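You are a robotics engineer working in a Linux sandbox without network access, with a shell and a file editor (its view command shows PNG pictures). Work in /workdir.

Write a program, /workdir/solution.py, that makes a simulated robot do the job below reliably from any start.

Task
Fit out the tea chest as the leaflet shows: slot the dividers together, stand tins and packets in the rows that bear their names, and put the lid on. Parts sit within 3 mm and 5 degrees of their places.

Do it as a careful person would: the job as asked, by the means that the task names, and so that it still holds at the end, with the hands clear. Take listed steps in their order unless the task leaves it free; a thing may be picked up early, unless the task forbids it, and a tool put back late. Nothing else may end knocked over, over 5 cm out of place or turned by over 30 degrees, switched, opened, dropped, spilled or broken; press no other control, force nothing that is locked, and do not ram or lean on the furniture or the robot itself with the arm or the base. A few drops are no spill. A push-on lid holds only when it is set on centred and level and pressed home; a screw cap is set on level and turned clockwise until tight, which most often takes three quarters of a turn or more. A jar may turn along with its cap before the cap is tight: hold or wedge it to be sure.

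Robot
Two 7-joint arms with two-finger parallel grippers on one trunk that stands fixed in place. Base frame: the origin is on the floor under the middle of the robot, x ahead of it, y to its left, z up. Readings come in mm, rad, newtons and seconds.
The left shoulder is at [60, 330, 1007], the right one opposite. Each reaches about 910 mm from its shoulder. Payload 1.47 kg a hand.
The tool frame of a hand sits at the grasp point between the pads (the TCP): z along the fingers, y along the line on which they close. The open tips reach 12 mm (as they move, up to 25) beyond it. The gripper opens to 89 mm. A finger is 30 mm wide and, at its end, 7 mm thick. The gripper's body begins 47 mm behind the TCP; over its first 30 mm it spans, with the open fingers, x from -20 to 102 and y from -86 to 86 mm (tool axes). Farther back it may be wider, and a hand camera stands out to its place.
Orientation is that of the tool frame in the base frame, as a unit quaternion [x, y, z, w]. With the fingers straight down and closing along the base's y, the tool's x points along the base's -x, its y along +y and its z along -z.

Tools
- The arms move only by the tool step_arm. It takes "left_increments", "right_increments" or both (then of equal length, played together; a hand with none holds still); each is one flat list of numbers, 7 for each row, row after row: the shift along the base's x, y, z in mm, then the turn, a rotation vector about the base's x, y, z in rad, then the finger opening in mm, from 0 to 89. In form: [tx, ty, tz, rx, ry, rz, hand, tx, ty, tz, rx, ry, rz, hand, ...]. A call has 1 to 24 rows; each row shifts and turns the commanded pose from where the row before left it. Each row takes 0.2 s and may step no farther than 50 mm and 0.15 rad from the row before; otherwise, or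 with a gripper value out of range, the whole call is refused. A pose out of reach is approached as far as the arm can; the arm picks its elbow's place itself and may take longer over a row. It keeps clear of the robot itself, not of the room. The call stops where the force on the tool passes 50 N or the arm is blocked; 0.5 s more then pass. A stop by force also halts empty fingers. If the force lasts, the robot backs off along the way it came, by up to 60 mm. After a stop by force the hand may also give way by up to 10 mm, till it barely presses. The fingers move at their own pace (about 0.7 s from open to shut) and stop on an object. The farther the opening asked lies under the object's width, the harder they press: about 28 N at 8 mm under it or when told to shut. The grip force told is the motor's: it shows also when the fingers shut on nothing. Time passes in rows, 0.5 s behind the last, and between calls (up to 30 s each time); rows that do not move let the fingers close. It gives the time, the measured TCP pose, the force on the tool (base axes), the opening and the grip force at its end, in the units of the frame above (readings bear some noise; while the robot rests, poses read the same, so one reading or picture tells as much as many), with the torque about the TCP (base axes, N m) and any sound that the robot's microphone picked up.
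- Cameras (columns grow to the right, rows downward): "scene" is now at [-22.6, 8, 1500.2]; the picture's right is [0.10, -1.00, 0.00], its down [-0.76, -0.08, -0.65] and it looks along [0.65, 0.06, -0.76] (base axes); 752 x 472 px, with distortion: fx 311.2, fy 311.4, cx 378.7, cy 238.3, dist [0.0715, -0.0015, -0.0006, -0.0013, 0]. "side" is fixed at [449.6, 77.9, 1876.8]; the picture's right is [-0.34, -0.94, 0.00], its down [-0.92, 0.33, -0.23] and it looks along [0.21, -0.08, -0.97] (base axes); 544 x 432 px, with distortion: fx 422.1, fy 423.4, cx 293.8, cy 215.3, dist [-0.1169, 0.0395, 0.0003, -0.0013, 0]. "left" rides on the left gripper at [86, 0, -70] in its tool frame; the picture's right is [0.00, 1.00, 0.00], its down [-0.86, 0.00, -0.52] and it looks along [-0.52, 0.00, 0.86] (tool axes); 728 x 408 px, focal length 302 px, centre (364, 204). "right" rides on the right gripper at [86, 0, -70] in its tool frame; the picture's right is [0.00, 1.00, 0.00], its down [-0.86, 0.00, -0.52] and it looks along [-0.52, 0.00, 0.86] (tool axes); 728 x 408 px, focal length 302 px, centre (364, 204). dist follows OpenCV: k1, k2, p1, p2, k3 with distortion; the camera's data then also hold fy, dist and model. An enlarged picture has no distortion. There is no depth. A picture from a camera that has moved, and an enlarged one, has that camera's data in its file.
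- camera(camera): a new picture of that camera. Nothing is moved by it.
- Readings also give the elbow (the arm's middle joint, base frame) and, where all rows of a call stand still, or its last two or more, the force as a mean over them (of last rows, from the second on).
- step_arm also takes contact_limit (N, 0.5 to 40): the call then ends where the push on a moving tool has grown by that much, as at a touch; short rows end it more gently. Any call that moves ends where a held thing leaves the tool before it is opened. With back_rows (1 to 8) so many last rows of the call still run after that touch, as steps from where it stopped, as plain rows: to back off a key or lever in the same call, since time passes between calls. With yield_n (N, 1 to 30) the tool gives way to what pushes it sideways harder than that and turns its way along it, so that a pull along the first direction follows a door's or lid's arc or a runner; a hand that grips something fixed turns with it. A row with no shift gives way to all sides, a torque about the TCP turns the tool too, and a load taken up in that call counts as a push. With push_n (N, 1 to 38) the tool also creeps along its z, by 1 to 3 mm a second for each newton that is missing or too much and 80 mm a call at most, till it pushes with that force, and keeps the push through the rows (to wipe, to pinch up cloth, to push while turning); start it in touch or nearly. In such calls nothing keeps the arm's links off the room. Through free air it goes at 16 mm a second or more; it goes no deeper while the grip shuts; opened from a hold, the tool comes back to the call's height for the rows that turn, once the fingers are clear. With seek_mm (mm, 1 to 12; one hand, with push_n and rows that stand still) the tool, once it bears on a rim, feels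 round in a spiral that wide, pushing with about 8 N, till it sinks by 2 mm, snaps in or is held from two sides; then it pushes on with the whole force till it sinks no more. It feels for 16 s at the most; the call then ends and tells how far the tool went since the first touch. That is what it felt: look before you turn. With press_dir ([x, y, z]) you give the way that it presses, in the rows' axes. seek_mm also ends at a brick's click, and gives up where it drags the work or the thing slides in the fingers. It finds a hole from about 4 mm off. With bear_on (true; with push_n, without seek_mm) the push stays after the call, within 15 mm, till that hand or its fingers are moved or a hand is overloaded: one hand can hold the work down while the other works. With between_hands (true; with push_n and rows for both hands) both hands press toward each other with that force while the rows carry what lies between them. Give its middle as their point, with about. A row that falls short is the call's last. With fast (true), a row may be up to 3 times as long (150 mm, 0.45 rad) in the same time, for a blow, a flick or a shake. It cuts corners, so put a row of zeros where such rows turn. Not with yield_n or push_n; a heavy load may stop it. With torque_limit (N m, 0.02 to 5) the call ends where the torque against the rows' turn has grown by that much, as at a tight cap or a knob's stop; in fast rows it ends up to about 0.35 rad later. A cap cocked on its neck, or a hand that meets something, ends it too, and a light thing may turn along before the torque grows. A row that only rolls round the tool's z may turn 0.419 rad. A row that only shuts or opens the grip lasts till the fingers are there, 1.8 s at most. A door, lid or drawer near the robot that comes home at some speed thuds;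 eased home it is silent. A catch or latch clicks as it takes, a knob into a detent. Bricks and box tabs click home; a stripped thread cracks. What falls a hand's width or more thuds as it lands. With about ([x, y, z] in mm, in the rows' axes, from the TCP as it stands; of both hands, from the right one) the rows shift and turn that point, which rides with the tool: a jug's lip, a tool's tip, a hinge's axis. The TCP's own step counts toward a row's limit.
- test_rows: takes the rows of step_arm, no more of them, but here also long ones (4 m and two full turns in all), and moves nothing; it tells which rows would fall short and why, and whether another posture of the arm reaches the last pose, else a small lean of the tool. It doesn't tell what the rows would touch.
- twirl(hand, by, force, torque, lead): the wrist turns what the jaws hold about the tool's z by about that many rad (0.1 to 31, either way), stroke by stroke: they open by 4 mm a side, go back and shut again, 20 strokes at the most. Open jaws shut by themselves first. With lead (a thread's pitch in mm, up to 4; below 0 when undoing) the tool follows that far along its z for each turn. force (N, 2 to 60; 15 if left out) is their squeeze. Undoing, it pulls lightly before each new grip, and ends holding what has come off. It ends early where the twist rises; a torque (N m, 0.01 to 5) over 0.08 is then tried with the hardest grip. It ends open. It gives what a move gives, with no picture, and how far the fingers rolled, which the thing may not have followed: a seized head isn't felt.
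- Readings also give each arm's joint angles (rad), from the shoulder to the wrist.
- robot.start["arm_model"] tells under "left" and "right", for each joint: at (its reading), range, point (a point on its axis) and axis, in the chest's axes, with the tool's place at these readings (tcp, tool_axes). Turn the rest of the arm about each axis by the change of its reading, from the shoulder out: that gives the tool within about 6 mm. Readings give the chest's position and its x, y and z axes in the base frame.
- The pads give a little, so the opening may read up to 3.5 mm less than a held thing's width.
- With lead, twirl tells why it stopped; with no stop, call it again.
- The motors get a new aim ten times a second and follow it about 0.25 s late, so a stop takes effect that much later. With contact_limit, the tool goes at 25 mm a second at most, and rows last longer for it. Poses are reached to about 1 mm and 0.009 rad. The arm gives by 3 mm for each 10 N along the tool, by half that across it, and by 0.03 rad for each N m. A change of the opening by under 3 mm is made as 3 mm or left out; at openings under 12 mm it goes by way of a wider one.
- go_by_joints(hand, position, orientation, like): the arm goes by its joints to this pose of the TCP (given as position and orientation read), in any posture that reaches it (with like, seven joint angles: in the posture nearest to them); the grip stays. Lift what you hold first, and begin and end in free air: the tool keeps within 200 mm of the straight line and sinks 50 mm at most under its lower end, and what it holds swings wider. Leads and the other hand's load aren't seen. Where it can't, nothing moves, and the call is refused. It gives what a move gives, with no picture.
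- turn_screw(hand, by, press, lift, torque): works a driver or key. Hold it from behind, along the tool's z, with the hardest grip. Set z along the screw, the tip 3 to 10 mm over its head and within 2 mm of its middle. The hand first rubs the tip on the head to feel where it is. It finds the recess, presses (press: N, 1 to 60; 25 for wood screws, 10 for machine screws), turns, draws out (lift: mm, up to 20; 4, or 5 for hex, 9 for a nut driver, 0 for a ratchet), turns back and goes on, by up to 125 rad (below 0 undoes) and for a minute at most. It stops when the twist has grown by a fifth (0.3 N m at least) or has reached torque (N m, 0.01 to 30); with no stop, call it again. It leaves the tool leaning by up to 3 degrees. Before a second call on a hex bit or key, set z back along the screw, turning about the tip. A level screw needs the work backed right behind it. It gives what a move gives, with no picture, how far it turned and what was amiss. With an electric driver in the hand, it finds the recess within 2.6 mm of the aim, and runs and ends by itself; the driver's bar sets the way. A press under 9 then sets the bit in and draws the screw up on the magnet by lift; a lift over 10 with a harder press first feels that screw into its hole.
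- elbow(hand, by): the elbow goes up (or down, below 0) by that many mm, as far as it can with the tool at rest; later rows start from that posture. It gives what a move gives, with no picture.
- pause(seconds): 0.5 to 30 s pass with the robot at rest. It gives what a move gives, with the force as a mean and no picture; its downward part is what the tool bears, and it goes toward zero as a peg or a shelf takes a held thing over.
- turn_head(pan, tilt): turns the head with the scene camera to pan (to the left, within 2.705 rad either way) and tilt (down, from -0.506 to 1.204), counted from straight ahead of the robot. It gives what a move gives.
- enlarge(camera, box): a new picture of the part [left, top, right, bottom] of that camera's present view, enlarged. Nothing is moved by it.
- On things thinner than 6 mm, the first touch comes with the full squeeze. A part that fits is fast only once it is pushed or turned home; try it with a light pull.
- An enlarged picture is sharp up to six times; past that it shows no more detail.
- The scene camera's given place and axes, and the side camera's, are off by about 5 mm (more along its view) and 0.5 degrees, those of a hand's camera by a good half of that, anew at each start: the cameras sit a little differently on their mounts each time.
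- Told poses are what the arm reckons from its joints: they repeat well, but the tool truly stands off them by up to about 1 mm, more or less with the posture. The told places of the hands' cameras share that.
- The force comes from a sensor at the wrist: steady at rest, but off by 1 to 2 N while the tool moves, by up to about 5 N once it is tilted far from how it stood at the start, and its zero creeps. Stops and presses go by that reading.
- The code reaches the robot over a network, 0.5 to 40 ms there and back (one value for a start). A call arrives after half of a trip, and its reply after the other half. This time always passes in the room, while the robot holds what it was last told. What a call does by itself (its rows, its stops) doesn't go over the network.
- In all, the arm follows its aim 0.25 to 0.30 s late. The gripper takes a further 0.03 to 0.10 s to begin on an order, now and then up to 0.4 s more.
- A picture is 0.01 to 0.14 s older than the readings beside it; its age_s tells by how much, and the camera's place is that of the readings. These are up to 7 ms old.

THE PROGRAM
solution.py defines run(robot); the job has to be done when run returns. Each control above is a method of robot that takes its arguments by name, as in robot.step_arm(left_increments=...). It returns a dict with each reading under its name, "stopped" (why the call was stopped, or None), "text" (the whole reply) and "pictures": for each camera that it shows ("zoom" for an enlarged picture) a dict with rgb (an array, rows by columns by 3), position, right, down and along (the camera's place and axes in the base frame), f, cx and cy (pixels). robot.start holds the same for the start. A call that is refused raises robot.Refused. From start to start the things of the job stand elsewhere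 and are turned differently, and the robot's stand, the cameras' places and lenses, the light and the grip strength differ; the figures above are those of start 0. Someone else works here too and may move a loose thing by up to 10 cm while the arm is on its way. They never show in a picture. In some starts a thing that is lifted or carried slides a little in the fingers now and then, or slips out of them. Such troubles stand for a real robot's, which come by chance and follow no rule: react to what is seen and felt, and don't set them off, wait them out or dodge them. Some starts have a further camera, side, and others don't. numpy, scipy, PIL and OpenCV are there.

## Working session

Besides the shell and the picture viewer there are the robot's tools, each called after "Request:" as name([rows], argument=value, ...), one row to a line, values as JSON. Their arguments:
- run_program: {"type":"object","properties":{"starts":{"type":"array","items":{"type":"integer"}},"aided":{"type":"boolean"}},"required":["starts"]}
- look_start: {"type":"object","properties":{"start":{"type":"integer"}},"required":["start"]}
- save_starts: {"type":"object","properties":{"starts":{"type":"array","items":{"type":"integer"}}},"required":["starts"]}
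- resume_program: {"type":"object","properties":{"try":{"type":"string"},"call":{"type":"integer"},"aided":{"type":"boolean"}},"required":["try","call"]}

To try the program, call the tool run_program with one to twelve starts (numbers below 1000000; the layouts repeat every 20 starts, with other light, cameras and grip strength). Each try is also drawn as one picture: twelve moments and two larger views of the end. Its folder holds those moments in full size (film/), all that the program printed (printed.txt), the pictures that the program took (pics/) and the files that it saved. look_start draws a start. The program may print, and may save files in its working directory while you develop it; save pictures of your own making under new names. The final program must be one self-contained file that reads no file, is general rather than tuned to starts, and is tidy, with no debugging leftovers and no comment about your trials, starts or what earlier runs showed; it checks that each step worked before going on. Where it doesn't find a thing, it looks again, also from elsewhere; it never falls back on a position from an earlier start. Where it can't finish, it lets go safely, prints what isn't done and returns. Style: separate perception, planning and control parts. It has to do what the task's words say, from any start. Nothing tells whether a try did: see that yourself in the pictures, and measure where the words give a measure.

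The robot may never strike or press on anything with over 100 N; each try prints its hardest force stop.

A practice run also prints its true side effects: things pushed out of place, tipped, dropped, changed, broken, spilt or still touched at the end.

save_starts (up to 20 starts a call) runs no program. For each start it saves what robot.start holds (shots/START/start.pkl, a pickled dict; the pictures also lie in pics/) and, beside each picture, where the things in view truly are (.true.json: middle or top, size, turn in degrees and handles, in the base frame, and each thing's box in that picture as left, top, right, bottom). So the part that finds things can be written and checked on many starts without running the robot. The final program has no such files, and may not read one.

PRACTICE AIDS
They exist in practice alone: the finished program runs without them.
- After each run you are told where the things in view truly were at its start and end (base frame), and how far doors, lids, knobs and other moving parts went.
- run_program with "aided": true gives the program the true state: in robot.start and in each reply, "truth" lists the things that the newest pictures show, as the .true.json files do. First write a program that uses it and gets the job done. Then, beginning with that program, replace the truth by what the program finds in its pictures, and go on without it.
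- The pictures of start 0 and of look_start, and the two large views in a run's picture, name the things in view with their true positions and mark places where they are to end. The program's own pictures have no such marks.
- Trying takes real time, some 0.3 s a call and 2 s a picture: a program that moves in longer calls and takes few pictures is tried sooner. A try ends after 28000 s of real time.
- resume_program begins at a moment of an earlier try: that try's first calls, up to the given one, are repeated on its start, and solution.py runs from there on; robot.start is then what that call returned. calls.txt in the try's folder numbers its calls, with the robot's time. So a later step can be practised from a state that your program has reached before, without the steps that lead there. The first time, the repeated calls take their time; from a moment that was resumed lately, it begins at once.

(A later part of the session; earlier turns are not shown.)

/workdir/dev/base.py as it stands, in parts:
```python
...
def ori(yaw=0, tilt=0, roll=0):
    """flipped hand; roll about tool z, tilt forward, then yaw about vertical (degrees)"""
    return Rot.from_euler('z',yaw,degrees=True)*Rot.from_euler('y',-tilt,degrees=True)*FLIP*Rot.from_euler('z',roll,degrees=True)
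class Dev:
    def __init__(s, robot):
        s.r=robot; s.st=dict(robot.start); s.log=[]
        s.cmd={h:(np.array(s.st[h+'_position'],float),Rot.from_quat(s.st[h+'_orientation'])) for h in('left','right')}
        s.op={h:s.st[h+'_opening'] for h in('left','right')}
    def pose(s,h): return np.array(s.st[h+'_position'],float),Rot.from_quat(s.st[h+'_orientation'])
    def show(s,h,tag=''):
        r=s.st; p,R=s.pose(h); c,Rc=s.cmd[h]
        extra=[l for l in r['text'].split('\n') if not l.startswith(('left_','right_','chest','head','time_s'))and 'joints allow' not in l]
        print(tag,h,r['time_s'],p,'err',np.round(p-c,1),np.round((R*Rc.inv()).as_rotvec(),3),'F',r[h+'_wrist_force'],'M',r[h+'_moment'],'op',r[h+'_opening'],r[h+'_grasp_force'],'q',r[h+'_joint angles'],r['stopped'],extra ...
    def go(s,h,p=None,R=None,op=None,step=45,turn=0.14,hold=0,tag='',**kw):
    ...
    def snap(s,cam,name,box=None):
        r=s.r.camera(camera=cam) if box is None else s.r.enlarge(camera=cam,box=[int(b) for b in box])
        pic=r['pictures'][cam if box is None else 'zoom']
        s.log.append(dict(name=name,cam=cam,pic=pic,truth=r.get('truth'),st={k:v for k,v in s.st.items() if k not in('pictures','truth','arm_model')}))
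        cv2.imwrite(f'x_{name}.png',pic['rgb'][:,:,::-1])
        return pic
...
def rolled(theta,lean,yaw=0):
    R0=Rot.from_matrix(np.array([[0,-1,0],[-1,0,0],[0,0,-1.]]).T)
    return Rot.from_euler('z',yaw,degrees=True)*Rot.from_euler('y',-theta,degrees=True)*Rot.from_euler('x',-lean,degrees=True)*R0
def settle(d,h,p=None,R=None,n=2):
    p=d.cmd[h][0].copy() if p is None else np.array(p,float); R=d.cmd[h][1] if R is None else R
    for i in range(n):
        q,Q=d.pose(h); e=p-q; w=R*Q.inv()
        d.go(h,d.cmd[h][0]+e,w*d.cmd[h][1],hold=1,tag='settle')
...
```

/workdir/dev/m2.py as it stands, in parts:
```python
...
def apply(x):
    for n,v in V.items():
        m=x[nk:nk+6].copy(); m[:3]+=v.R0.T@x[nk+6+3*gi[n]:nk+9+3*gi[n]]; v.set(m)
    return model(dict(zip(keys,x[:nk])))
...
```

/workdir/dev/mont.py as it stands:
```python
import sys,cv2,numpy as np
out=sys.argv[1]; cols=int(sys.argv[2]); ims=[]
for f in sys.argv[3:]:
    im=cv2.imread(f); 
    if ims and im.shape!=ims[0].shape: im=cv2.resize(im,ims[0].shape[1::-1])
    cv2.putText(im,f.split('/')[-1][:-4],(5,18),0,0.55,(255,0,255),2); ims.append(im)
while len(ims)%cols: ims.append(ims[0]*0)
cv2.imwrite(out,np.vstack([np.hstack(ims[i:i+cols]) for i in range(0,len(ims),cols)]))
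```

```bash
cd /workdir; cd runs/004*; cut -c1-330 printed.txt;  python3 ../../dev/mont.py ../../v/a.png 2 x_rz0a.png x_rz0b.png x_rz0c.png x_r0d.png x_rz1a.png x_rz1b.png x_rz1c.png x_r1d.png; python3 ../../dev/mont.py ../../v/b.png 2 x_a0.png x_b0.png x_e0.png x_s0e.png x_f0.png x_s0f.png x_e1.png x_s1f.png
```

```text
 right 4.1 [ 430.2 -300.1  999.7] err [ 0.2 -0.1 -0.3] [-0.001  0.002  0.004] F [-0.5, 0.0, -0.1] M [0.0, -0.07, 0.0] op 88.7 0.1 q [0.901, -0.476, -0.696, 2.288, -0.319, 1.248, -1.206] None []
 right 7.1 [ 499.5 -300.   979.6] err [-0.5  0.  -0.4] [-0.004  0.003 -0.003] F [-0.4, -0.1, -0.1] M [0.02, -0.06, 0.0] op 88.7 0.1 q [0.518, -0.363, -0.421, 2.452, -0.286, 0.695, 0.29] None []
 right 9.1 [ 769.8 -230.4  849.3] err [-0.2 -0.4 -0.7] [-0.004  0.004  0.002] F [-0.5, 0.4, 0.7] M [-0.05, -0.01, -0.08] op 88.7 0.0 q [0.318, 0.696, -0.274, 1.642, 1.646, 0.497, -1.073] None []
 left 12.0 [550.1 201.  950.2] err [0.1 1.  0.2] [-0.003  0.003  0.003] F [0.1, -0.1, 0.1] M [0.01, 0.0, 0.01] op 88.7 0.1 q [0.349, 0.005, -0.138, 2.15, 0.195, 0.791, -1.494] None []
width 7.870779877806265 tcp [810.80398527  46.21165708 769.78278774]
 left 14.6 [793.3  53.3 809.2] err [-0.1 -0.7  0. ] [0.    0.005 0.   ] F [0.3, -0.1, 0.3] M [0.02, 0.05, 0.01] op 24.5 0.0 q [0.347, 1.068, -0.03, 0.997, 0.26, 0.702, -1.442] None []
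 left 16.4 [810.3  45.3 769.7] err [-0.5 -0.9 -0.1] [0.    0.005 0.   ] F [0.2, -0.2, 0.1] M [0.03, 0.02, 0.01] op 24.5 0.1 q [0.344, 1.276, -0.026, 0.728, 0.241, 0.759, -1.417] None []
settle left 17.3 [811.   46.2 769.5] err [-0.3 -0.9 -0.4] [0.    0.001 0.001] F [0.3, -0.3, 0.1] M [0.03, 0.04, 0.02] op 24.5 0.1 q [0.344, 1.267, -0.026, 0.749, 0.243, 0.74, -1.422] None []
   TRUE [([819.0, 40.0, 742.0], -90.0, 0), ([859.0, 40.0, 742.0], -90.0, 0)]
shut left 19.3 [809.7  46.  769.8] err [-1.6 -1.1 -0.1] [-0.     0.011  0.006] F [-4.0, 0.4, 1.9] M [0.05, 0.37, 0.23] op 7.1 28.0 q [0.342, 1.267, -0.026, 0.745, 0.244, 0.75, -1.414] None []
   TRUE [([818.0, 40.0, 742.0], -90.0, 12), ([859.0, 40.0, 742.0], -90.0, 0)]
up left 20.6 [809.6  45.9 770. ] err [-1.7 -1.2 -1.9] [-0.001  0.014  0.007] F [-3.2, 0.1, -1.1] M [-0.06, 0.34, 0.12] op 7.1 27.4 q [0.342, 1.269, -0.026, 0.74, 0.243, 0.757, -1.414] None []
up left 21.7 [809.2  46.  770.3] err [-2.1 -1.1 -3.6] [-0.002  0.015  0.005] F [-2.4, -1.1, -5.0] M [0.01, 0.36, 0.15] op 6.8 28.3 q [0.342, 1.267, -0.026, 0.74, 0.243, 0.759, -1.412] None []
up left 22.9 [809.3  46.1 770.9] err [-2. -1. -5.] [0.001 0.015 0.005] F [-3.0, -0.7, -5.6] M [-0.03, 0.34, 0.18] op 6.8 27.9 q [0.344, 1.264, -0.026, 0.745, 0.243, 0.757, -1.412] None []
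up left 24.1 [810.3  45.  778.3] err [-1.  -2.1  0.4] [ 0.005  0.006 -0.009] F [-3.2, -1.7, -2.7] M [0.19, 0.29, -0.25] op 6.8 27.6 q [0.344, 1.257, -0.024, 0.738, 0.237, 0.768, -1.424] None []
up left 25.2 [810.   45.  779.9] err [-1.3 -2.1  0. ] [ 0.007  0.007 -0.011] F [-3.4, -1.1, -2.9] M [0.27, 0.27, -0.29] op 6.8 27.4 q [0.346, 1.251, -0.026, 0.744, 0.236, 0.768, -1.422] None []
up left 26.4 [810.6  46.3 784.9] err [-0.7 -0.8  3. ] [-0.001  0.003 -0.017] F [-4.4, -0.2, -0.9] M [0.08, 0.27, -0.47] op 6.8 27.9 q [0.339, 1.239, -0.019, 0.756, 0.239, 0.766, -1.435] None []
up left 28.4 [811.1  46.6 783.4] err [-0.2 -0.5 -0.5] [-0.009 -0.001  0.001] F [0.8, -0.8, 1.6] M [-0.22, 0.02, 0.03] op 6.1 27.8 q [0.339, 1.232, -0.021, 0.775, 0.244, 0.744, -1.424] None []
   TRUE [([821.0, 40.0, 756.0], -89.0, 20), ([859.0, 40.0, 742.0], -90.0, 0)]
up left 30.5 [805.8  47.2 799.1] err [-0.5  0.1  0.2] [0.    0.001 0.001] F [0.3, -0.1, -0.2] M [0.02, 0.04, 0.0] op 6.1 27.4 q [0.346, 1.168, -0.024, 0.846, 0.239, 0.74, -1.421] None []
up left 31.8 [765.9  47.2 837.9] err [-0.4  0.1 -1. ] [-0.     0.002  0.003] F [0.4, 0.1, -0.5] M [-0.02, 0.04, 0.0] op 6.1 27.5 q [0.4, 0.904, -0.066, 1.213, 0.3, 0.644, -1.45] None []
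   TRUE [([775.0, 41.0, 810.0], -89.0, 20), ([859.0, 40.0, 742.0], -90.0, 0)]
 left 33.5 [636.3  39.2 806.6] err [ 0.3 -0.8  0.6] [-0.008  0.     0.001] F [0.3, 0.5, 1.5] M [-0.18, 0.02, 0.02] op 6.1 27.5 q [0.4, 0.703, 0.002, 1.55, 0.34, 0.81, -1.395] None []
settle left 34.5 [636.1  39.9 805.8] err [ 0.4 -0.9  0.4] [-0.003 -0.001  0.003] F [0.4, -0.5, 1.0] M [-0.21, 0.04, 0.01] op 6.1 27.3 q [0.407, 0.705, -0.005, 1.546, 0.33, 0.813, -1.384] None []
   TRUE [([636.0, 33.0, 777.0], -90.0, 0), ([859.0, 40.0, 742.0], -90.0, 0)]
down left 36.1 [635.3  40.3 792.4] err [-0.4 -0.5 19. ] [-0.001 -0.002  0.003] F [0.7, 0.4, 1.1] M [-0.03, 0.0, 0.01] op 6.1 27.6 q [0.403, 0.724, 0.002, 1.553, 0.33, 0.787, -1.389] stopped in row 5 (left hand): the force on the tool changed by as much as was asked; the commanded pose now lies on the row's line, as far along as 
   TRUE [([635.0, 33.0, 763.0], -90.0, 6), ([859.0, 40.0, 742.0], -90.0, 0)]
 left 37.6 [636.6  40.3 792.4] err [1.3 0.  0. ] [0. 0. 0.] F [0.2, 0.2, 0.0] M [-0.02, 0.02, 0.0] op 24.1 0.0 q [0.403, 0.728, 0.002, 1.548, 0.33, 0.789, -1.389] None []
 left 38.6 [635.5  40.1 852.1] err [ 0.2 -0.2 -0.3] [0. 0. 0.] F [0.2, 0.1, -0.3] M [-0.02, 0.02, 0.01] op 24.1 0.1 q [0.401, 0.634, -0.003, 1.525, 0.302, 0.902, -1.347] None []
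   TRUE [([635.0, 33.0, 763.0], -90.0, 6), ([859.0, 40.0, 742.0], -90.0, 0)]
width 9.141902533537849 tcp [846.99784351  66.21165708 768.94419755]
 left 40.6 [824.5  73.9 805.9] err [-0.  -0.1 -0.1] [ 0.005  0.006 -0.004] F [0.3, -0.2, -0.1] M [0.01, 0.04, 0.02] op 24.1 0.1 q [0.312, 1.077, 0.0, 1.079, 0.232, 0.431, -1.517] None []
 left 42.4 [847.5  65.3 768.3] err [ 0.5 -0.9 -0.6] [ 0.006  0.005 -0.005] F [0.4, -0.2, 0.1] M [0.02, 0.06, 0.02] op 24.1 0.0 q [0.314, 1.316, -0.007, 0.745, 0.206, 0.525, -1.482] None []
settle left 43.3 [846.4  66.4 769. ] err [-0.1 -0.7 -0.6] [0.004 0.003 0.   ] F [0.4, -0.1, 0.3] M [0.02, 0.07, 0.01] op 24.1 0.0 q [0.312, 1.292, -0.002, 0.798, 0.213, 0.487, -1.484] None []
   TRUE [([635.0, 33.0, 763.0], -90.0, 6), ([859.0, 40.0, 742.0], -90.0, 0)]
shut left 45.3 [845.3  65.9 770.7] err [-1.2 -1.2  1.1] [-0.     0.009  0.005] F [-4.3, 0.9, 2.3] M [-0.1, 0.3, 0.26] op 8.8 27.7 q [0.314, 1.285, -0.003, 0.801, 0.216, 0.494, -1.473] None []
   TRUE [([635.0, 33.0, 763.0], -90.0, 6), ([858.0, 40.0, 742.0], -90.0, 11)]
up left 46.6 [845.4  65.8 770.8] err [-1.1 -1.3 -0.8] [-0.001  0.013  0.008] F [-4.6, 0.9, 0.7] M [-0.1, 0.34, 0.27] op 8.5 28.1 q [0.314, 1.288, -0.005, 0.792, 0.215, 0.503, -1.471] None []
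up left 47.8 [845.   65.8 771.1] err [-1.5 -1.3 -2.5] [-0.     0.015  0.006] F [-2.9, -1.0, -2.2] M [-0.2, 0.38, 0.29] op 8.5 27.4 q [0.314, 1.286, -0.005, 0.796, 0.215, 0.504, -1.471] None []
up left 48.9 [844.7  65.9 771.5] err [-1.8 -1.2 -4.1] [0.001 0.017 0.006] F [-3.9, -1.3, -2.7] M [-0.1, 0.43, 0.24] op 8.5 28.0 q [0.312, 1.283, -0.003, 0.799, 0.215, 0.504, -1.473] None []
up left 50.1 [844.1  65.6 775.6] err [-2.4 -1.5 -2. ] [0.004 0.017 0.006] F [-7.3, -0.2, -3.3] M [0.14, 0.48, 0.22] op 8.2 27.7 q [0.316, 1.272, -0.009, 0.805, 0.211, 0.51, -1.468] None []
up left 51.3 [846.5  65.1 781.9] err [ 0.  -2.   2.3] [ 0.003  0.004 -0.003] F [-2.3, -1.5, -1.3] M [0.03, 0.25, -0.04] op 8.2 28.2 q [0.312, 1.267, -0.002, 0.805, 0.211, 0.506, -1.482] None []
up left 52.4 [846.5  65.  783. ] err [ 0.  -2.1  1.4] [ 0.003  0.005 -0.006] F [-2.3, -1.4, -1.4] M [0.06, 0.24, -0.1] op 8.2 28.1 q [0.312, 1.264, -0.002, 0.805, 0.209, 0.508, -1.484] None []
up left 53.6 [846.2  64.9 784.4] err [-0.3 -2.2  0.8] [ 0.006  0.004 -0.008] F [-2.4, -1.4, -1.7] M [0.09, 0.23, -0.16] op 7.5 27.6 q [0.312, 1.26, -0.002, 0.808, 0.209, 0.51, -1.484] None []
   TRUE [([635.0, 33.0, 763.0], -90.0, 6), ([859.0, 39.0, 753.0], -92.0, 18)]
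up left 54.9 [841.9  66.4 798. ] err [ 0.4 -0.7 -0.6] [ 0.003  0.001 -0.   ] F [0.4, 0.0, -0.4] M [0.0, 0.04, 0.02] op 6.1 27.0 q [0.314, 1.194, -0.003, 0.894, 0.211, 0.487, -1.48] None []
up left 56.3 [801.8  66.9 838.3] err [ 0.3 -0.2 -0.3] [ 0.003  0.001 -0.   ] F [0.4, 0.1, -0.1] M [-0.01, 0.07, -0.01] op 6.1 26.8 q [0.36, 0.929, -0.033, 1.26, 0.281, 0.386, -1.52] None []
   TRUE [([635.0, 33.0, 763.0], -90.0, 6), ([820.0, 41.0, 807.0], -87.0, 30)]
 left 58.2 [702.7  59.7 807.2] err [ 0.7 -0.3  1.2] [-0.003  0.001 -0.003] F [0.7, 0.7, 1.3] M [-0.24, 0.02, 0.06] op 6.1 27.0 q [0.319, 0.915, 0.012, 1.173, 0.291, 0.988, -1.4] None []
settle left 59.1 [701.5  59.3 805.2] err [ 0.2 -1.   0.4] [-0.005  0.001 -0.003] F [0.7, 0.3, 1.3] M [-0.21, -0.01, 0.1] op 6.1 27.0 q [0.323, 0.911, 0.012, 1.185, 0.291, 0.977, -1.396] None []
   TRUE [([635.0, 33.0, 763.0], -90.0, 6), ([701.0, 32.0, 773.0], -90.0, 2)]
down left 60.8 [701.5  60.1 793.4] err [ 0.2 -0.2 20.6] [-0.005  0.001 -0.003] F [0.0, 0.7, 1.3] M [-0.05, 0.04, 0.05] op 6.1 26.6 q [0.319, 0.929, 0.017, 1.19, 0.29, 0.956, -1.401] stopped in row 5 (left hand): the force on the tool changed by as much as was asked; the commanded pose now lies on the row's line, as far along as 
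   TRUE [([635.0, 33.0, 763.0], -90.0, 6), ([701.0, 32.0, 763.0], -90.0, 6)]
 left 62.3 [701.6  60.  793.5] err [ 0.1 -0.1  0.1] [ 0.008 -0.    -0.   ] F [0.4, 0.2, -0.1] M [-0.04, 0.06, 0.01] op 24.1 0.0 q [0.325, 0.93, 0.012, 1.185, 0.283, 0.962, -1.395] None []
 left 63.3 [701.6  59.7 853.7] err [ 0.1 -0.4  0.3] [ 0.008 -0.    -0.   ] F [0.3, 0.0, 0.2] M [0.0, 0.03, 0.01] op 24.1 0.0 q [0.321, 0.853, 0.012, 1.147, 0.265, 1.073, -1.36] None []
   TRUE [([635.0, 33.0, 763.0], -90.0, 6), ([701.0, 32.0, 763.0], -90.0, 6)]
```

View /workdir/v/a.png

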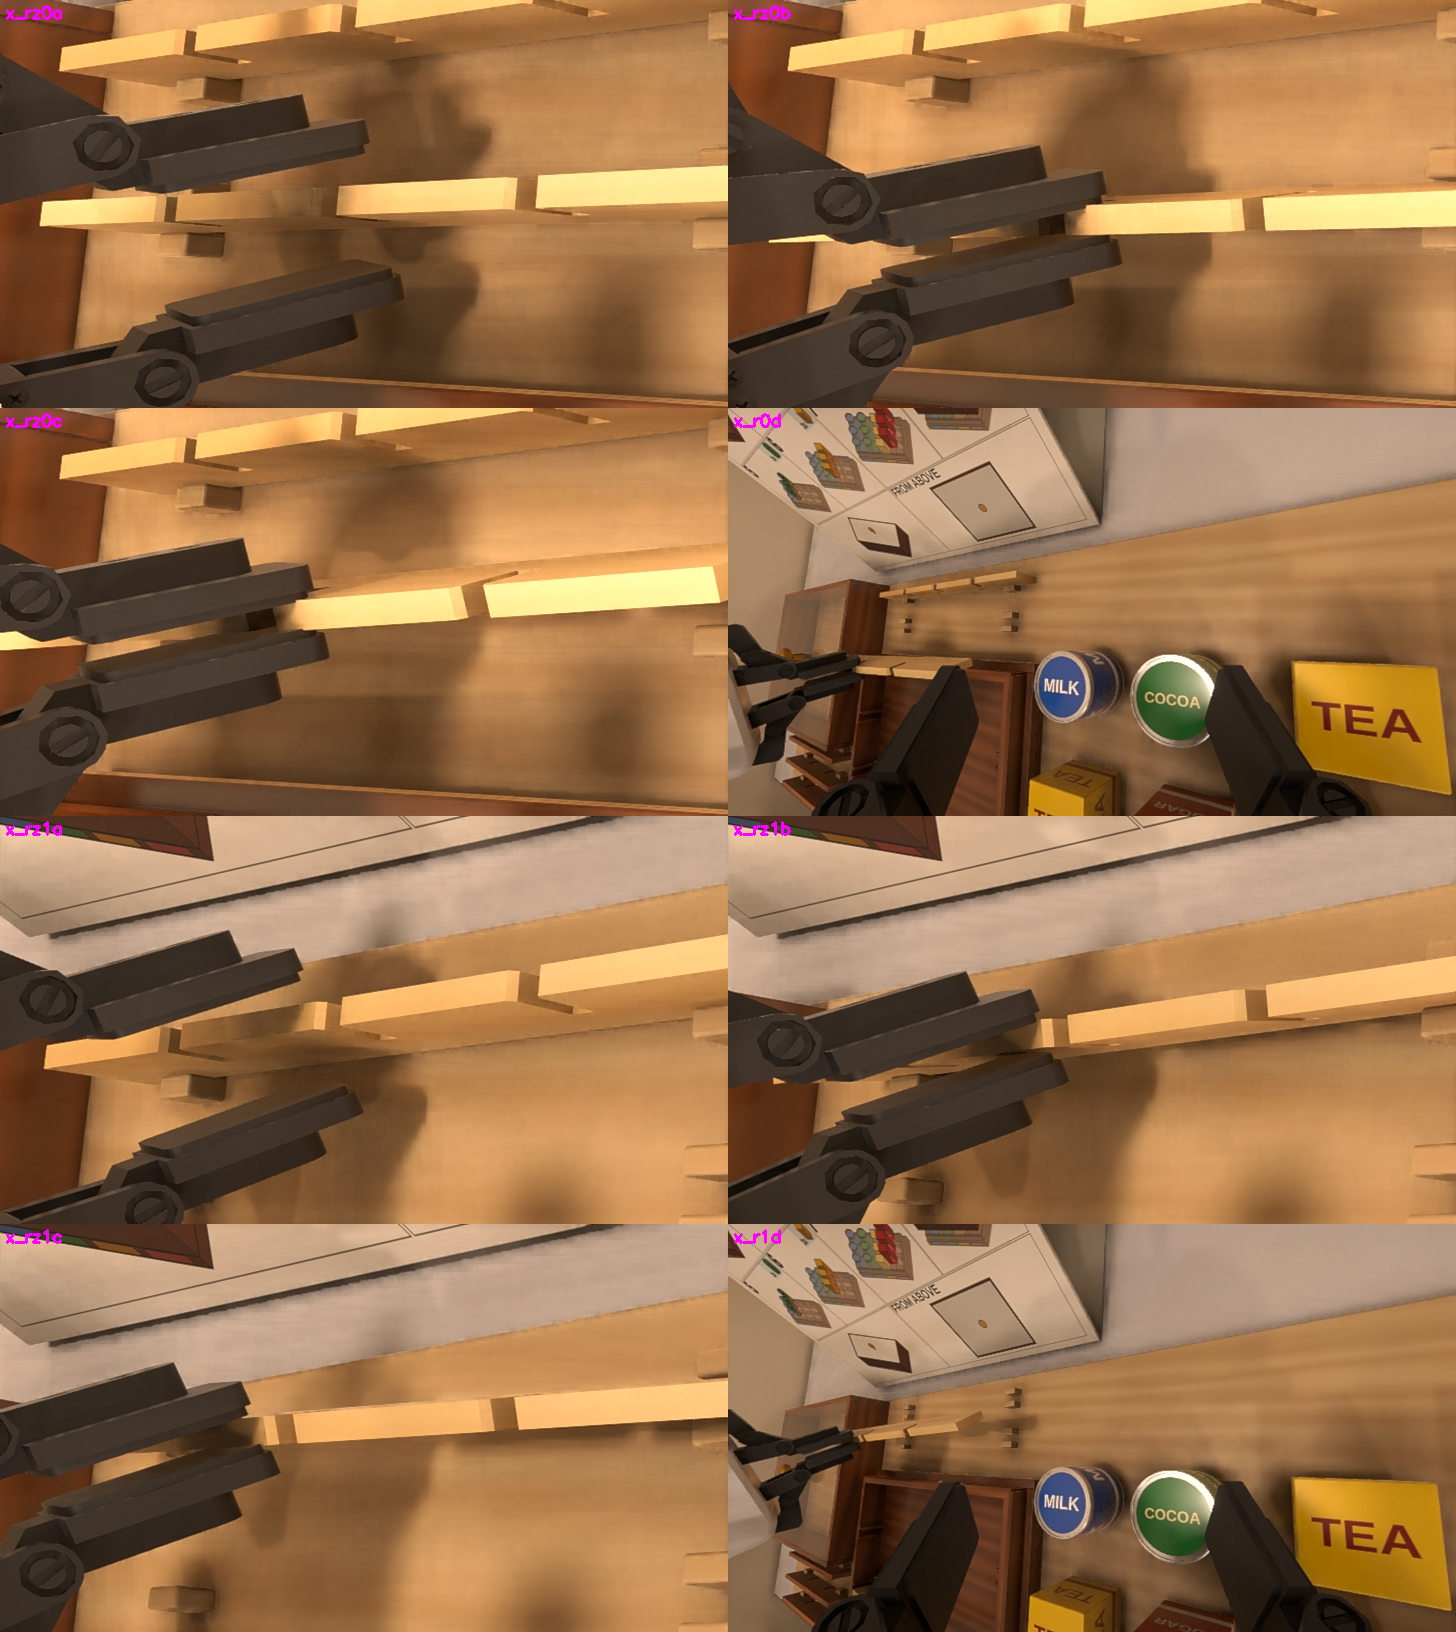

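View /workdir/v/b.png

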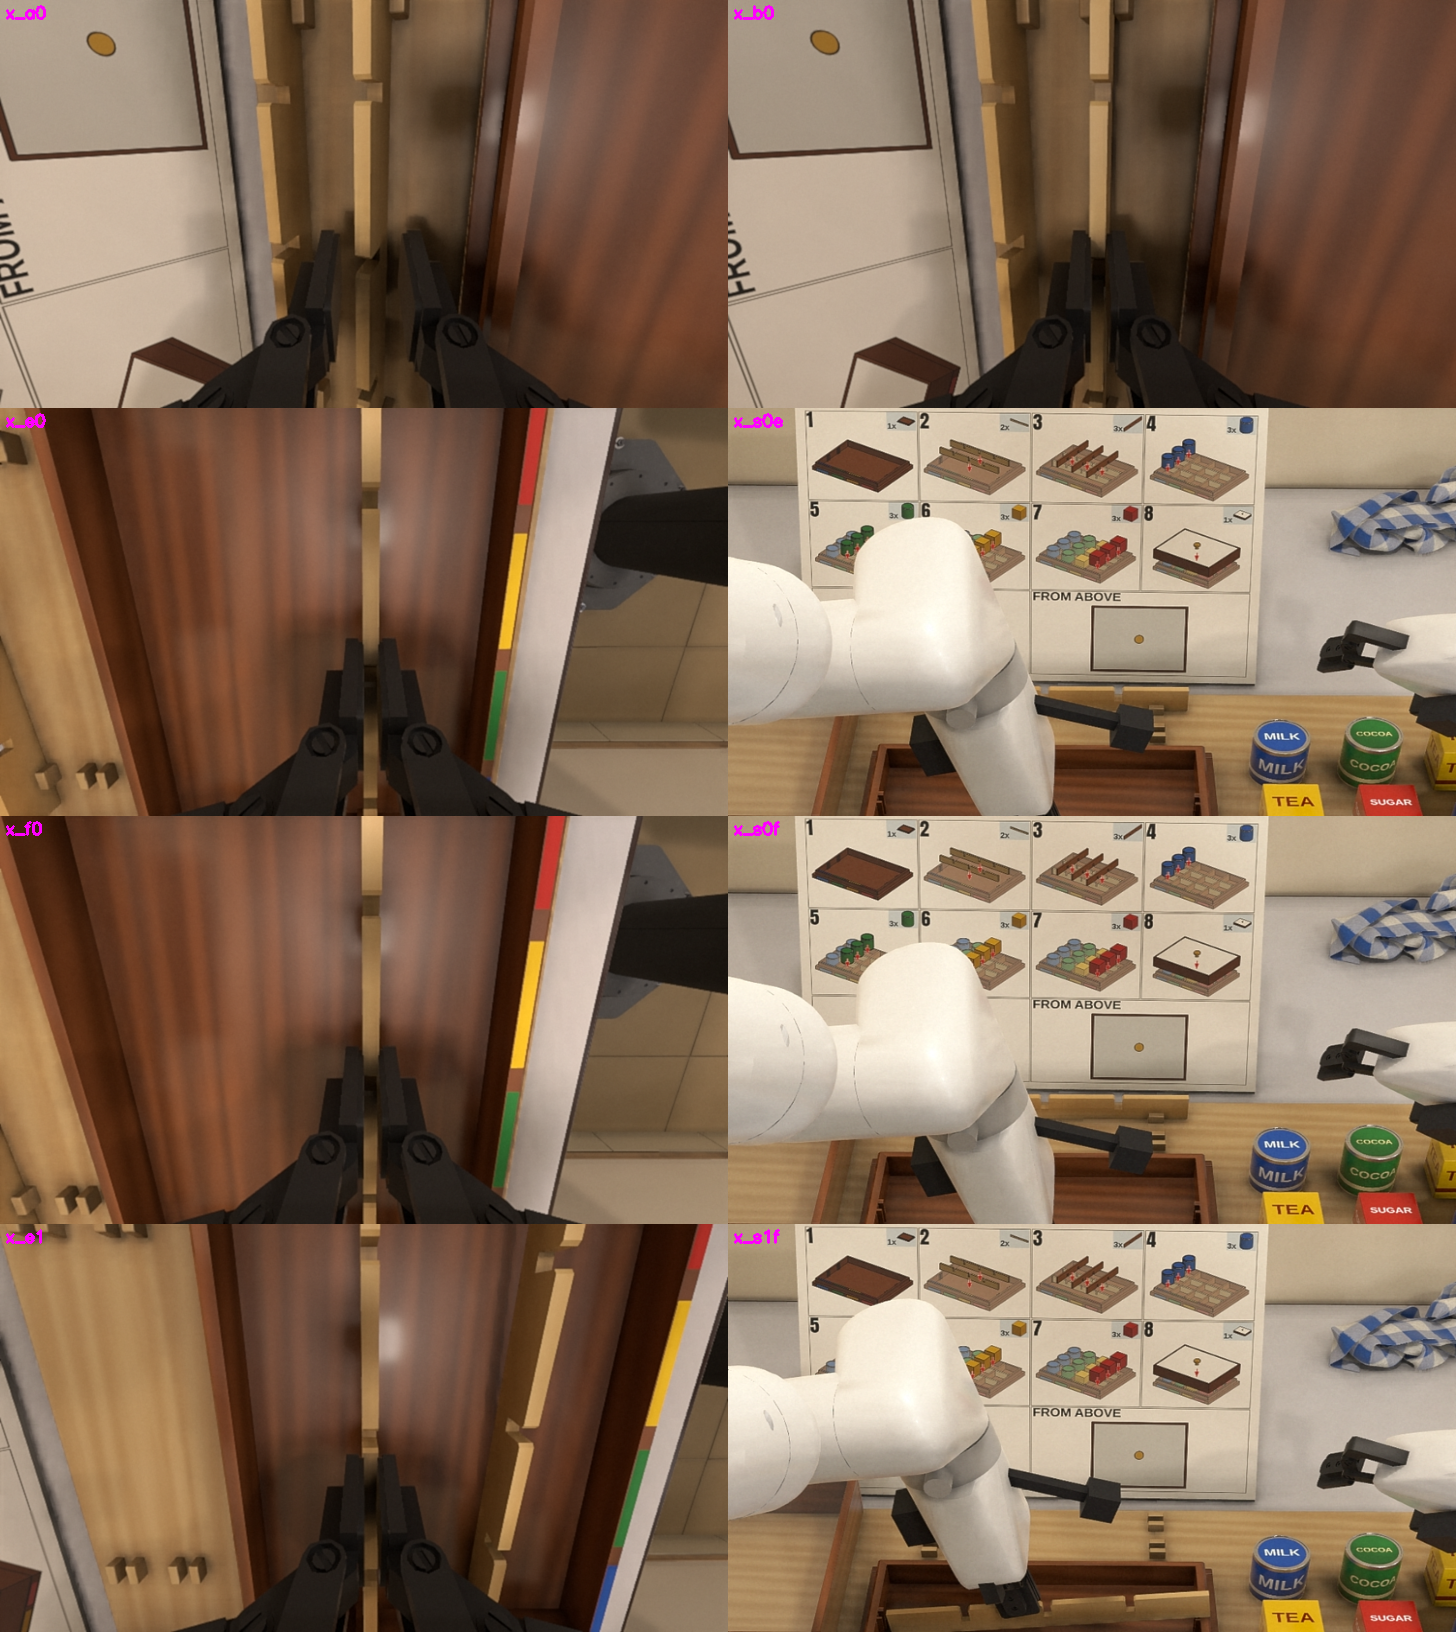

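```bash
cd /workdir; cat > dev/e3.py <<'EOF'
def span(p,R,S):
    z=R.as_matrix()[:,2]; d=np.array(p)-S; a=d@z
    return np.hypot(a-246.8,np.linalg.norm(d-a*z)-76)
def run(robot):
    d=Dev(robot); L='left'; Rt='right'
    last=[None]; held=[None]
    def show(h,tag=''):
        r=d.st; p,R=d.pose(h); T=r['truth']; T=T['things'] if isinstance(T,dict) else T
        cur=[(t['name'],np.array(t['centre']),t['yaw'],t['tilt']) for t in T]
        ch=[]
        if last[0] and len(cur)==len(last[0]):
            for i,(a,b) in enumerate(zip(last[0],cur)):
                if np.abs(a[1]-b[1]).max()>0.5 or a[2:]!=b[2:]: ch.append(f'{b[0]}#{i} {b[1]} {b[2]} {b[3]} inhand {np.round(R.inv().apply(b[1]-p))}')
        last[0]=cur
        extra=[l[:110] for l in r['text'].split('\n') if not l.startswith(('left_','right_','chest','head','time_s'))and 'joints allow' not in l]
        print(tag,h[0],r['time_s'],p,'F',r[h+'_wrist_force'],'op',r[h+'_opening'],'q567',r[h+'_joint angles'][4:],extra,'|',len(cur),ch)
    d.show=show
    d.r.turn_head(pan=0.0,tilt=0.75)
    p,R=d.cmd[Rt]; d.go(Rt,[430,-400,1000],R*Rot.from_rotvec([0,0,1.57])); d.go(Rt,[480,-450,960],ori(0,10))
    d.go(L,[450,400,980],rolled(0,0)); d.snap('scene','s')
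    for k,(x,y,th,lean,dep) in enumerate(((819,40,19,15,10),(859,40,32,15,9))):
        R=rolled(th,lean); zt=R.as_matrix()[:,2]; ph=np.radians(11)
        up=np.array([-np.sin(ph),0,np.cos(ph)]); nn=np.array([np.cos(ph),0,np.sin(ph)]); foot=np.array([x+0.6,y,728.6])
        A=foot+up*(28-dep)-3*nn; B=foot+up*28+3*nn
        c=-R.as_matrix()[:,1]
        tip=A+c*((B-A)@c)/2; tcp=tip-24*zt
        d.go(L,tcp-90*zt+[-20,0,20],R,op=24,tag='LONG far'); d.go(L,tcp-30*zt+[-8,0,12],R,op=24,tag='near')
        d.go(L,tcp,step=10,tag='at')
        d.go(L,op=0,hold=1,tag='shut')
        d.go(L,d.cmd[L][0]+[-5,0,30],step=5,tag='up')
        d.go(L,d.cmd[L][0]+[-40,0,30],tag='up')
        d.go(L,[669+33-66*k,tcp[1],815],rolled(0,lean),tag='carry'); settle(d,L,n=1)
        d.go(L,d.cmd[L][0]+[0,0,-40],step=5,contact_limit=4,tag='down')
        for s in (2,-4,2): d.go(L,d.cmd[L][0]+[0,s,0],tag='wig'); d.go(L,[*d.cmd[L][0][:2],775],step=5,contact_limit=3,tag='down')
        d.go(L,op=24,tag='open'); d.go(L,d.cmd[L][0]+[0,0,60])
    for k,x in enumerate((630,594,558)):
        R=rolled(0,10); tcp=np.array([x,345,745])-24*R.as_matrix()[:,2]
        d.go(L,tcp+[0,0,110],R,op=20,tag='SHORT far'); d.go(L,tcp+[0,0,40],tag='near'); d.go(L,tcp,step=10,tag='at'); d.go(L,op=0,hold=1,tag='shut')
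        d.go(L,tcp+[0,0,75],tag='up'); R=ori(0,10); tcp=np.array([669,-26+66*k,753])-24*R.as_matrix()[:,2]
        d.go(L,tcp+[0,0,67],R,tag='carry'); d.go(L,tcp+[0,0,20]); settle(d,L,n=1)
        d.go(L,d.cmd[L][0]+[0,0,-20],step=5,contact_limit=4,tag='down')
        for s in (2,-4,2): d.go(L,d.cmd[L][0]+[s,0,0],tag='wig'); d.go(L,[*d.cmd[L][0][:2],tcp[2]-1],step=5,contact_limit=3,tag='down')
        d.go(L,op=20,tag='open'); d.go(L,d.cmd[L][0]+[0,0,80])
    d.go(L,[480,400,950],ori(0,10)); d.snap('scene','s2')
    S=np.array([60,-330,1007.])
    for row,name in enumerate(('milk tin','cocoa tin','tea packet','sugar packet')):
        idx=sorted([i for i,t in enumerate(last[0]) if t[0]==name],key=lambda i:-last[0][i][1][0])
        for j,i in enumerate(idx):
            cell=np.array([735-66*j,139-66*row,768.])
            src=last[0][i][1].copy(); src[2]=760
            for t in range(0,60,3):
                R=ori(0,t); off=-24*R.as_matrix()[:,2]+15*R.as_matrix()[:,0]*min(1,t/15)*[0,0,1]
                if max(span(q+off+[0,0,h],R,S) for q in(src,cell) for h in(0,50))<638: break
            d.go(Rt,src+off+[-25,0,110],R,op=64,tag=f'ITEM {name} {t} far'); d.go(Rt,src+off+[0,0,40],tag='near')
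            src[:2]=last[0][i][1][:2]
            d.go(Rt,src+off+[0,0,40],tag='near') if np.linalg.norm(d.cmd[Rt][0]-src-off-[0,0,40])>2 else 0
            d.go(Rt,src+off,step=12,tag='at'); d.go(Rt,op=30,hold=1,tag='shut')
            d.go(Rt,src+off+[0,0,68],tag='up'); d.go(Rt,cell+off+[0,0,60],tag='carry')
            d.go(Rt,cell+off+[0,0,5],step=15,tag='down'); d.go(Rt,cell+off+[0,0,-3],step=4,contact_limit=4,tag='down')
            d.go(Rt,op=53,tag='open'); d.go(Rt,d.cmd[Rt][0]+[0,0,50])
    d.go(Rt,[480,-450,960],ori(0,10))
    R=ori(0,10); off=-22*R.as_matrix()[:,2]
    d.go(L,[769,352,783]+off+[-20,0,70],R,op=50,tag='LID'); d.go(L,[769,352,783]+off,step=12); d.go(L,op=0,hold=1,tag='shut')
    d.go(L,[769,352,783]+off+[0,0,75],step=12,hold=3,tag='up'); d.go(L,[669,40,783]+off+[0,0,75],step=30,hold=3,tag='carry')
    d.go(L,[669,40,783]+off+[0,0,12],step=5,contact_limit=5,tag='down'); d.go(L,op=50); d.go(L,d.cmd[L][0]+[0,0,60])
EOF
cat dev/base.py dev/e3.py > solution.py
```

```text
(no output)
```

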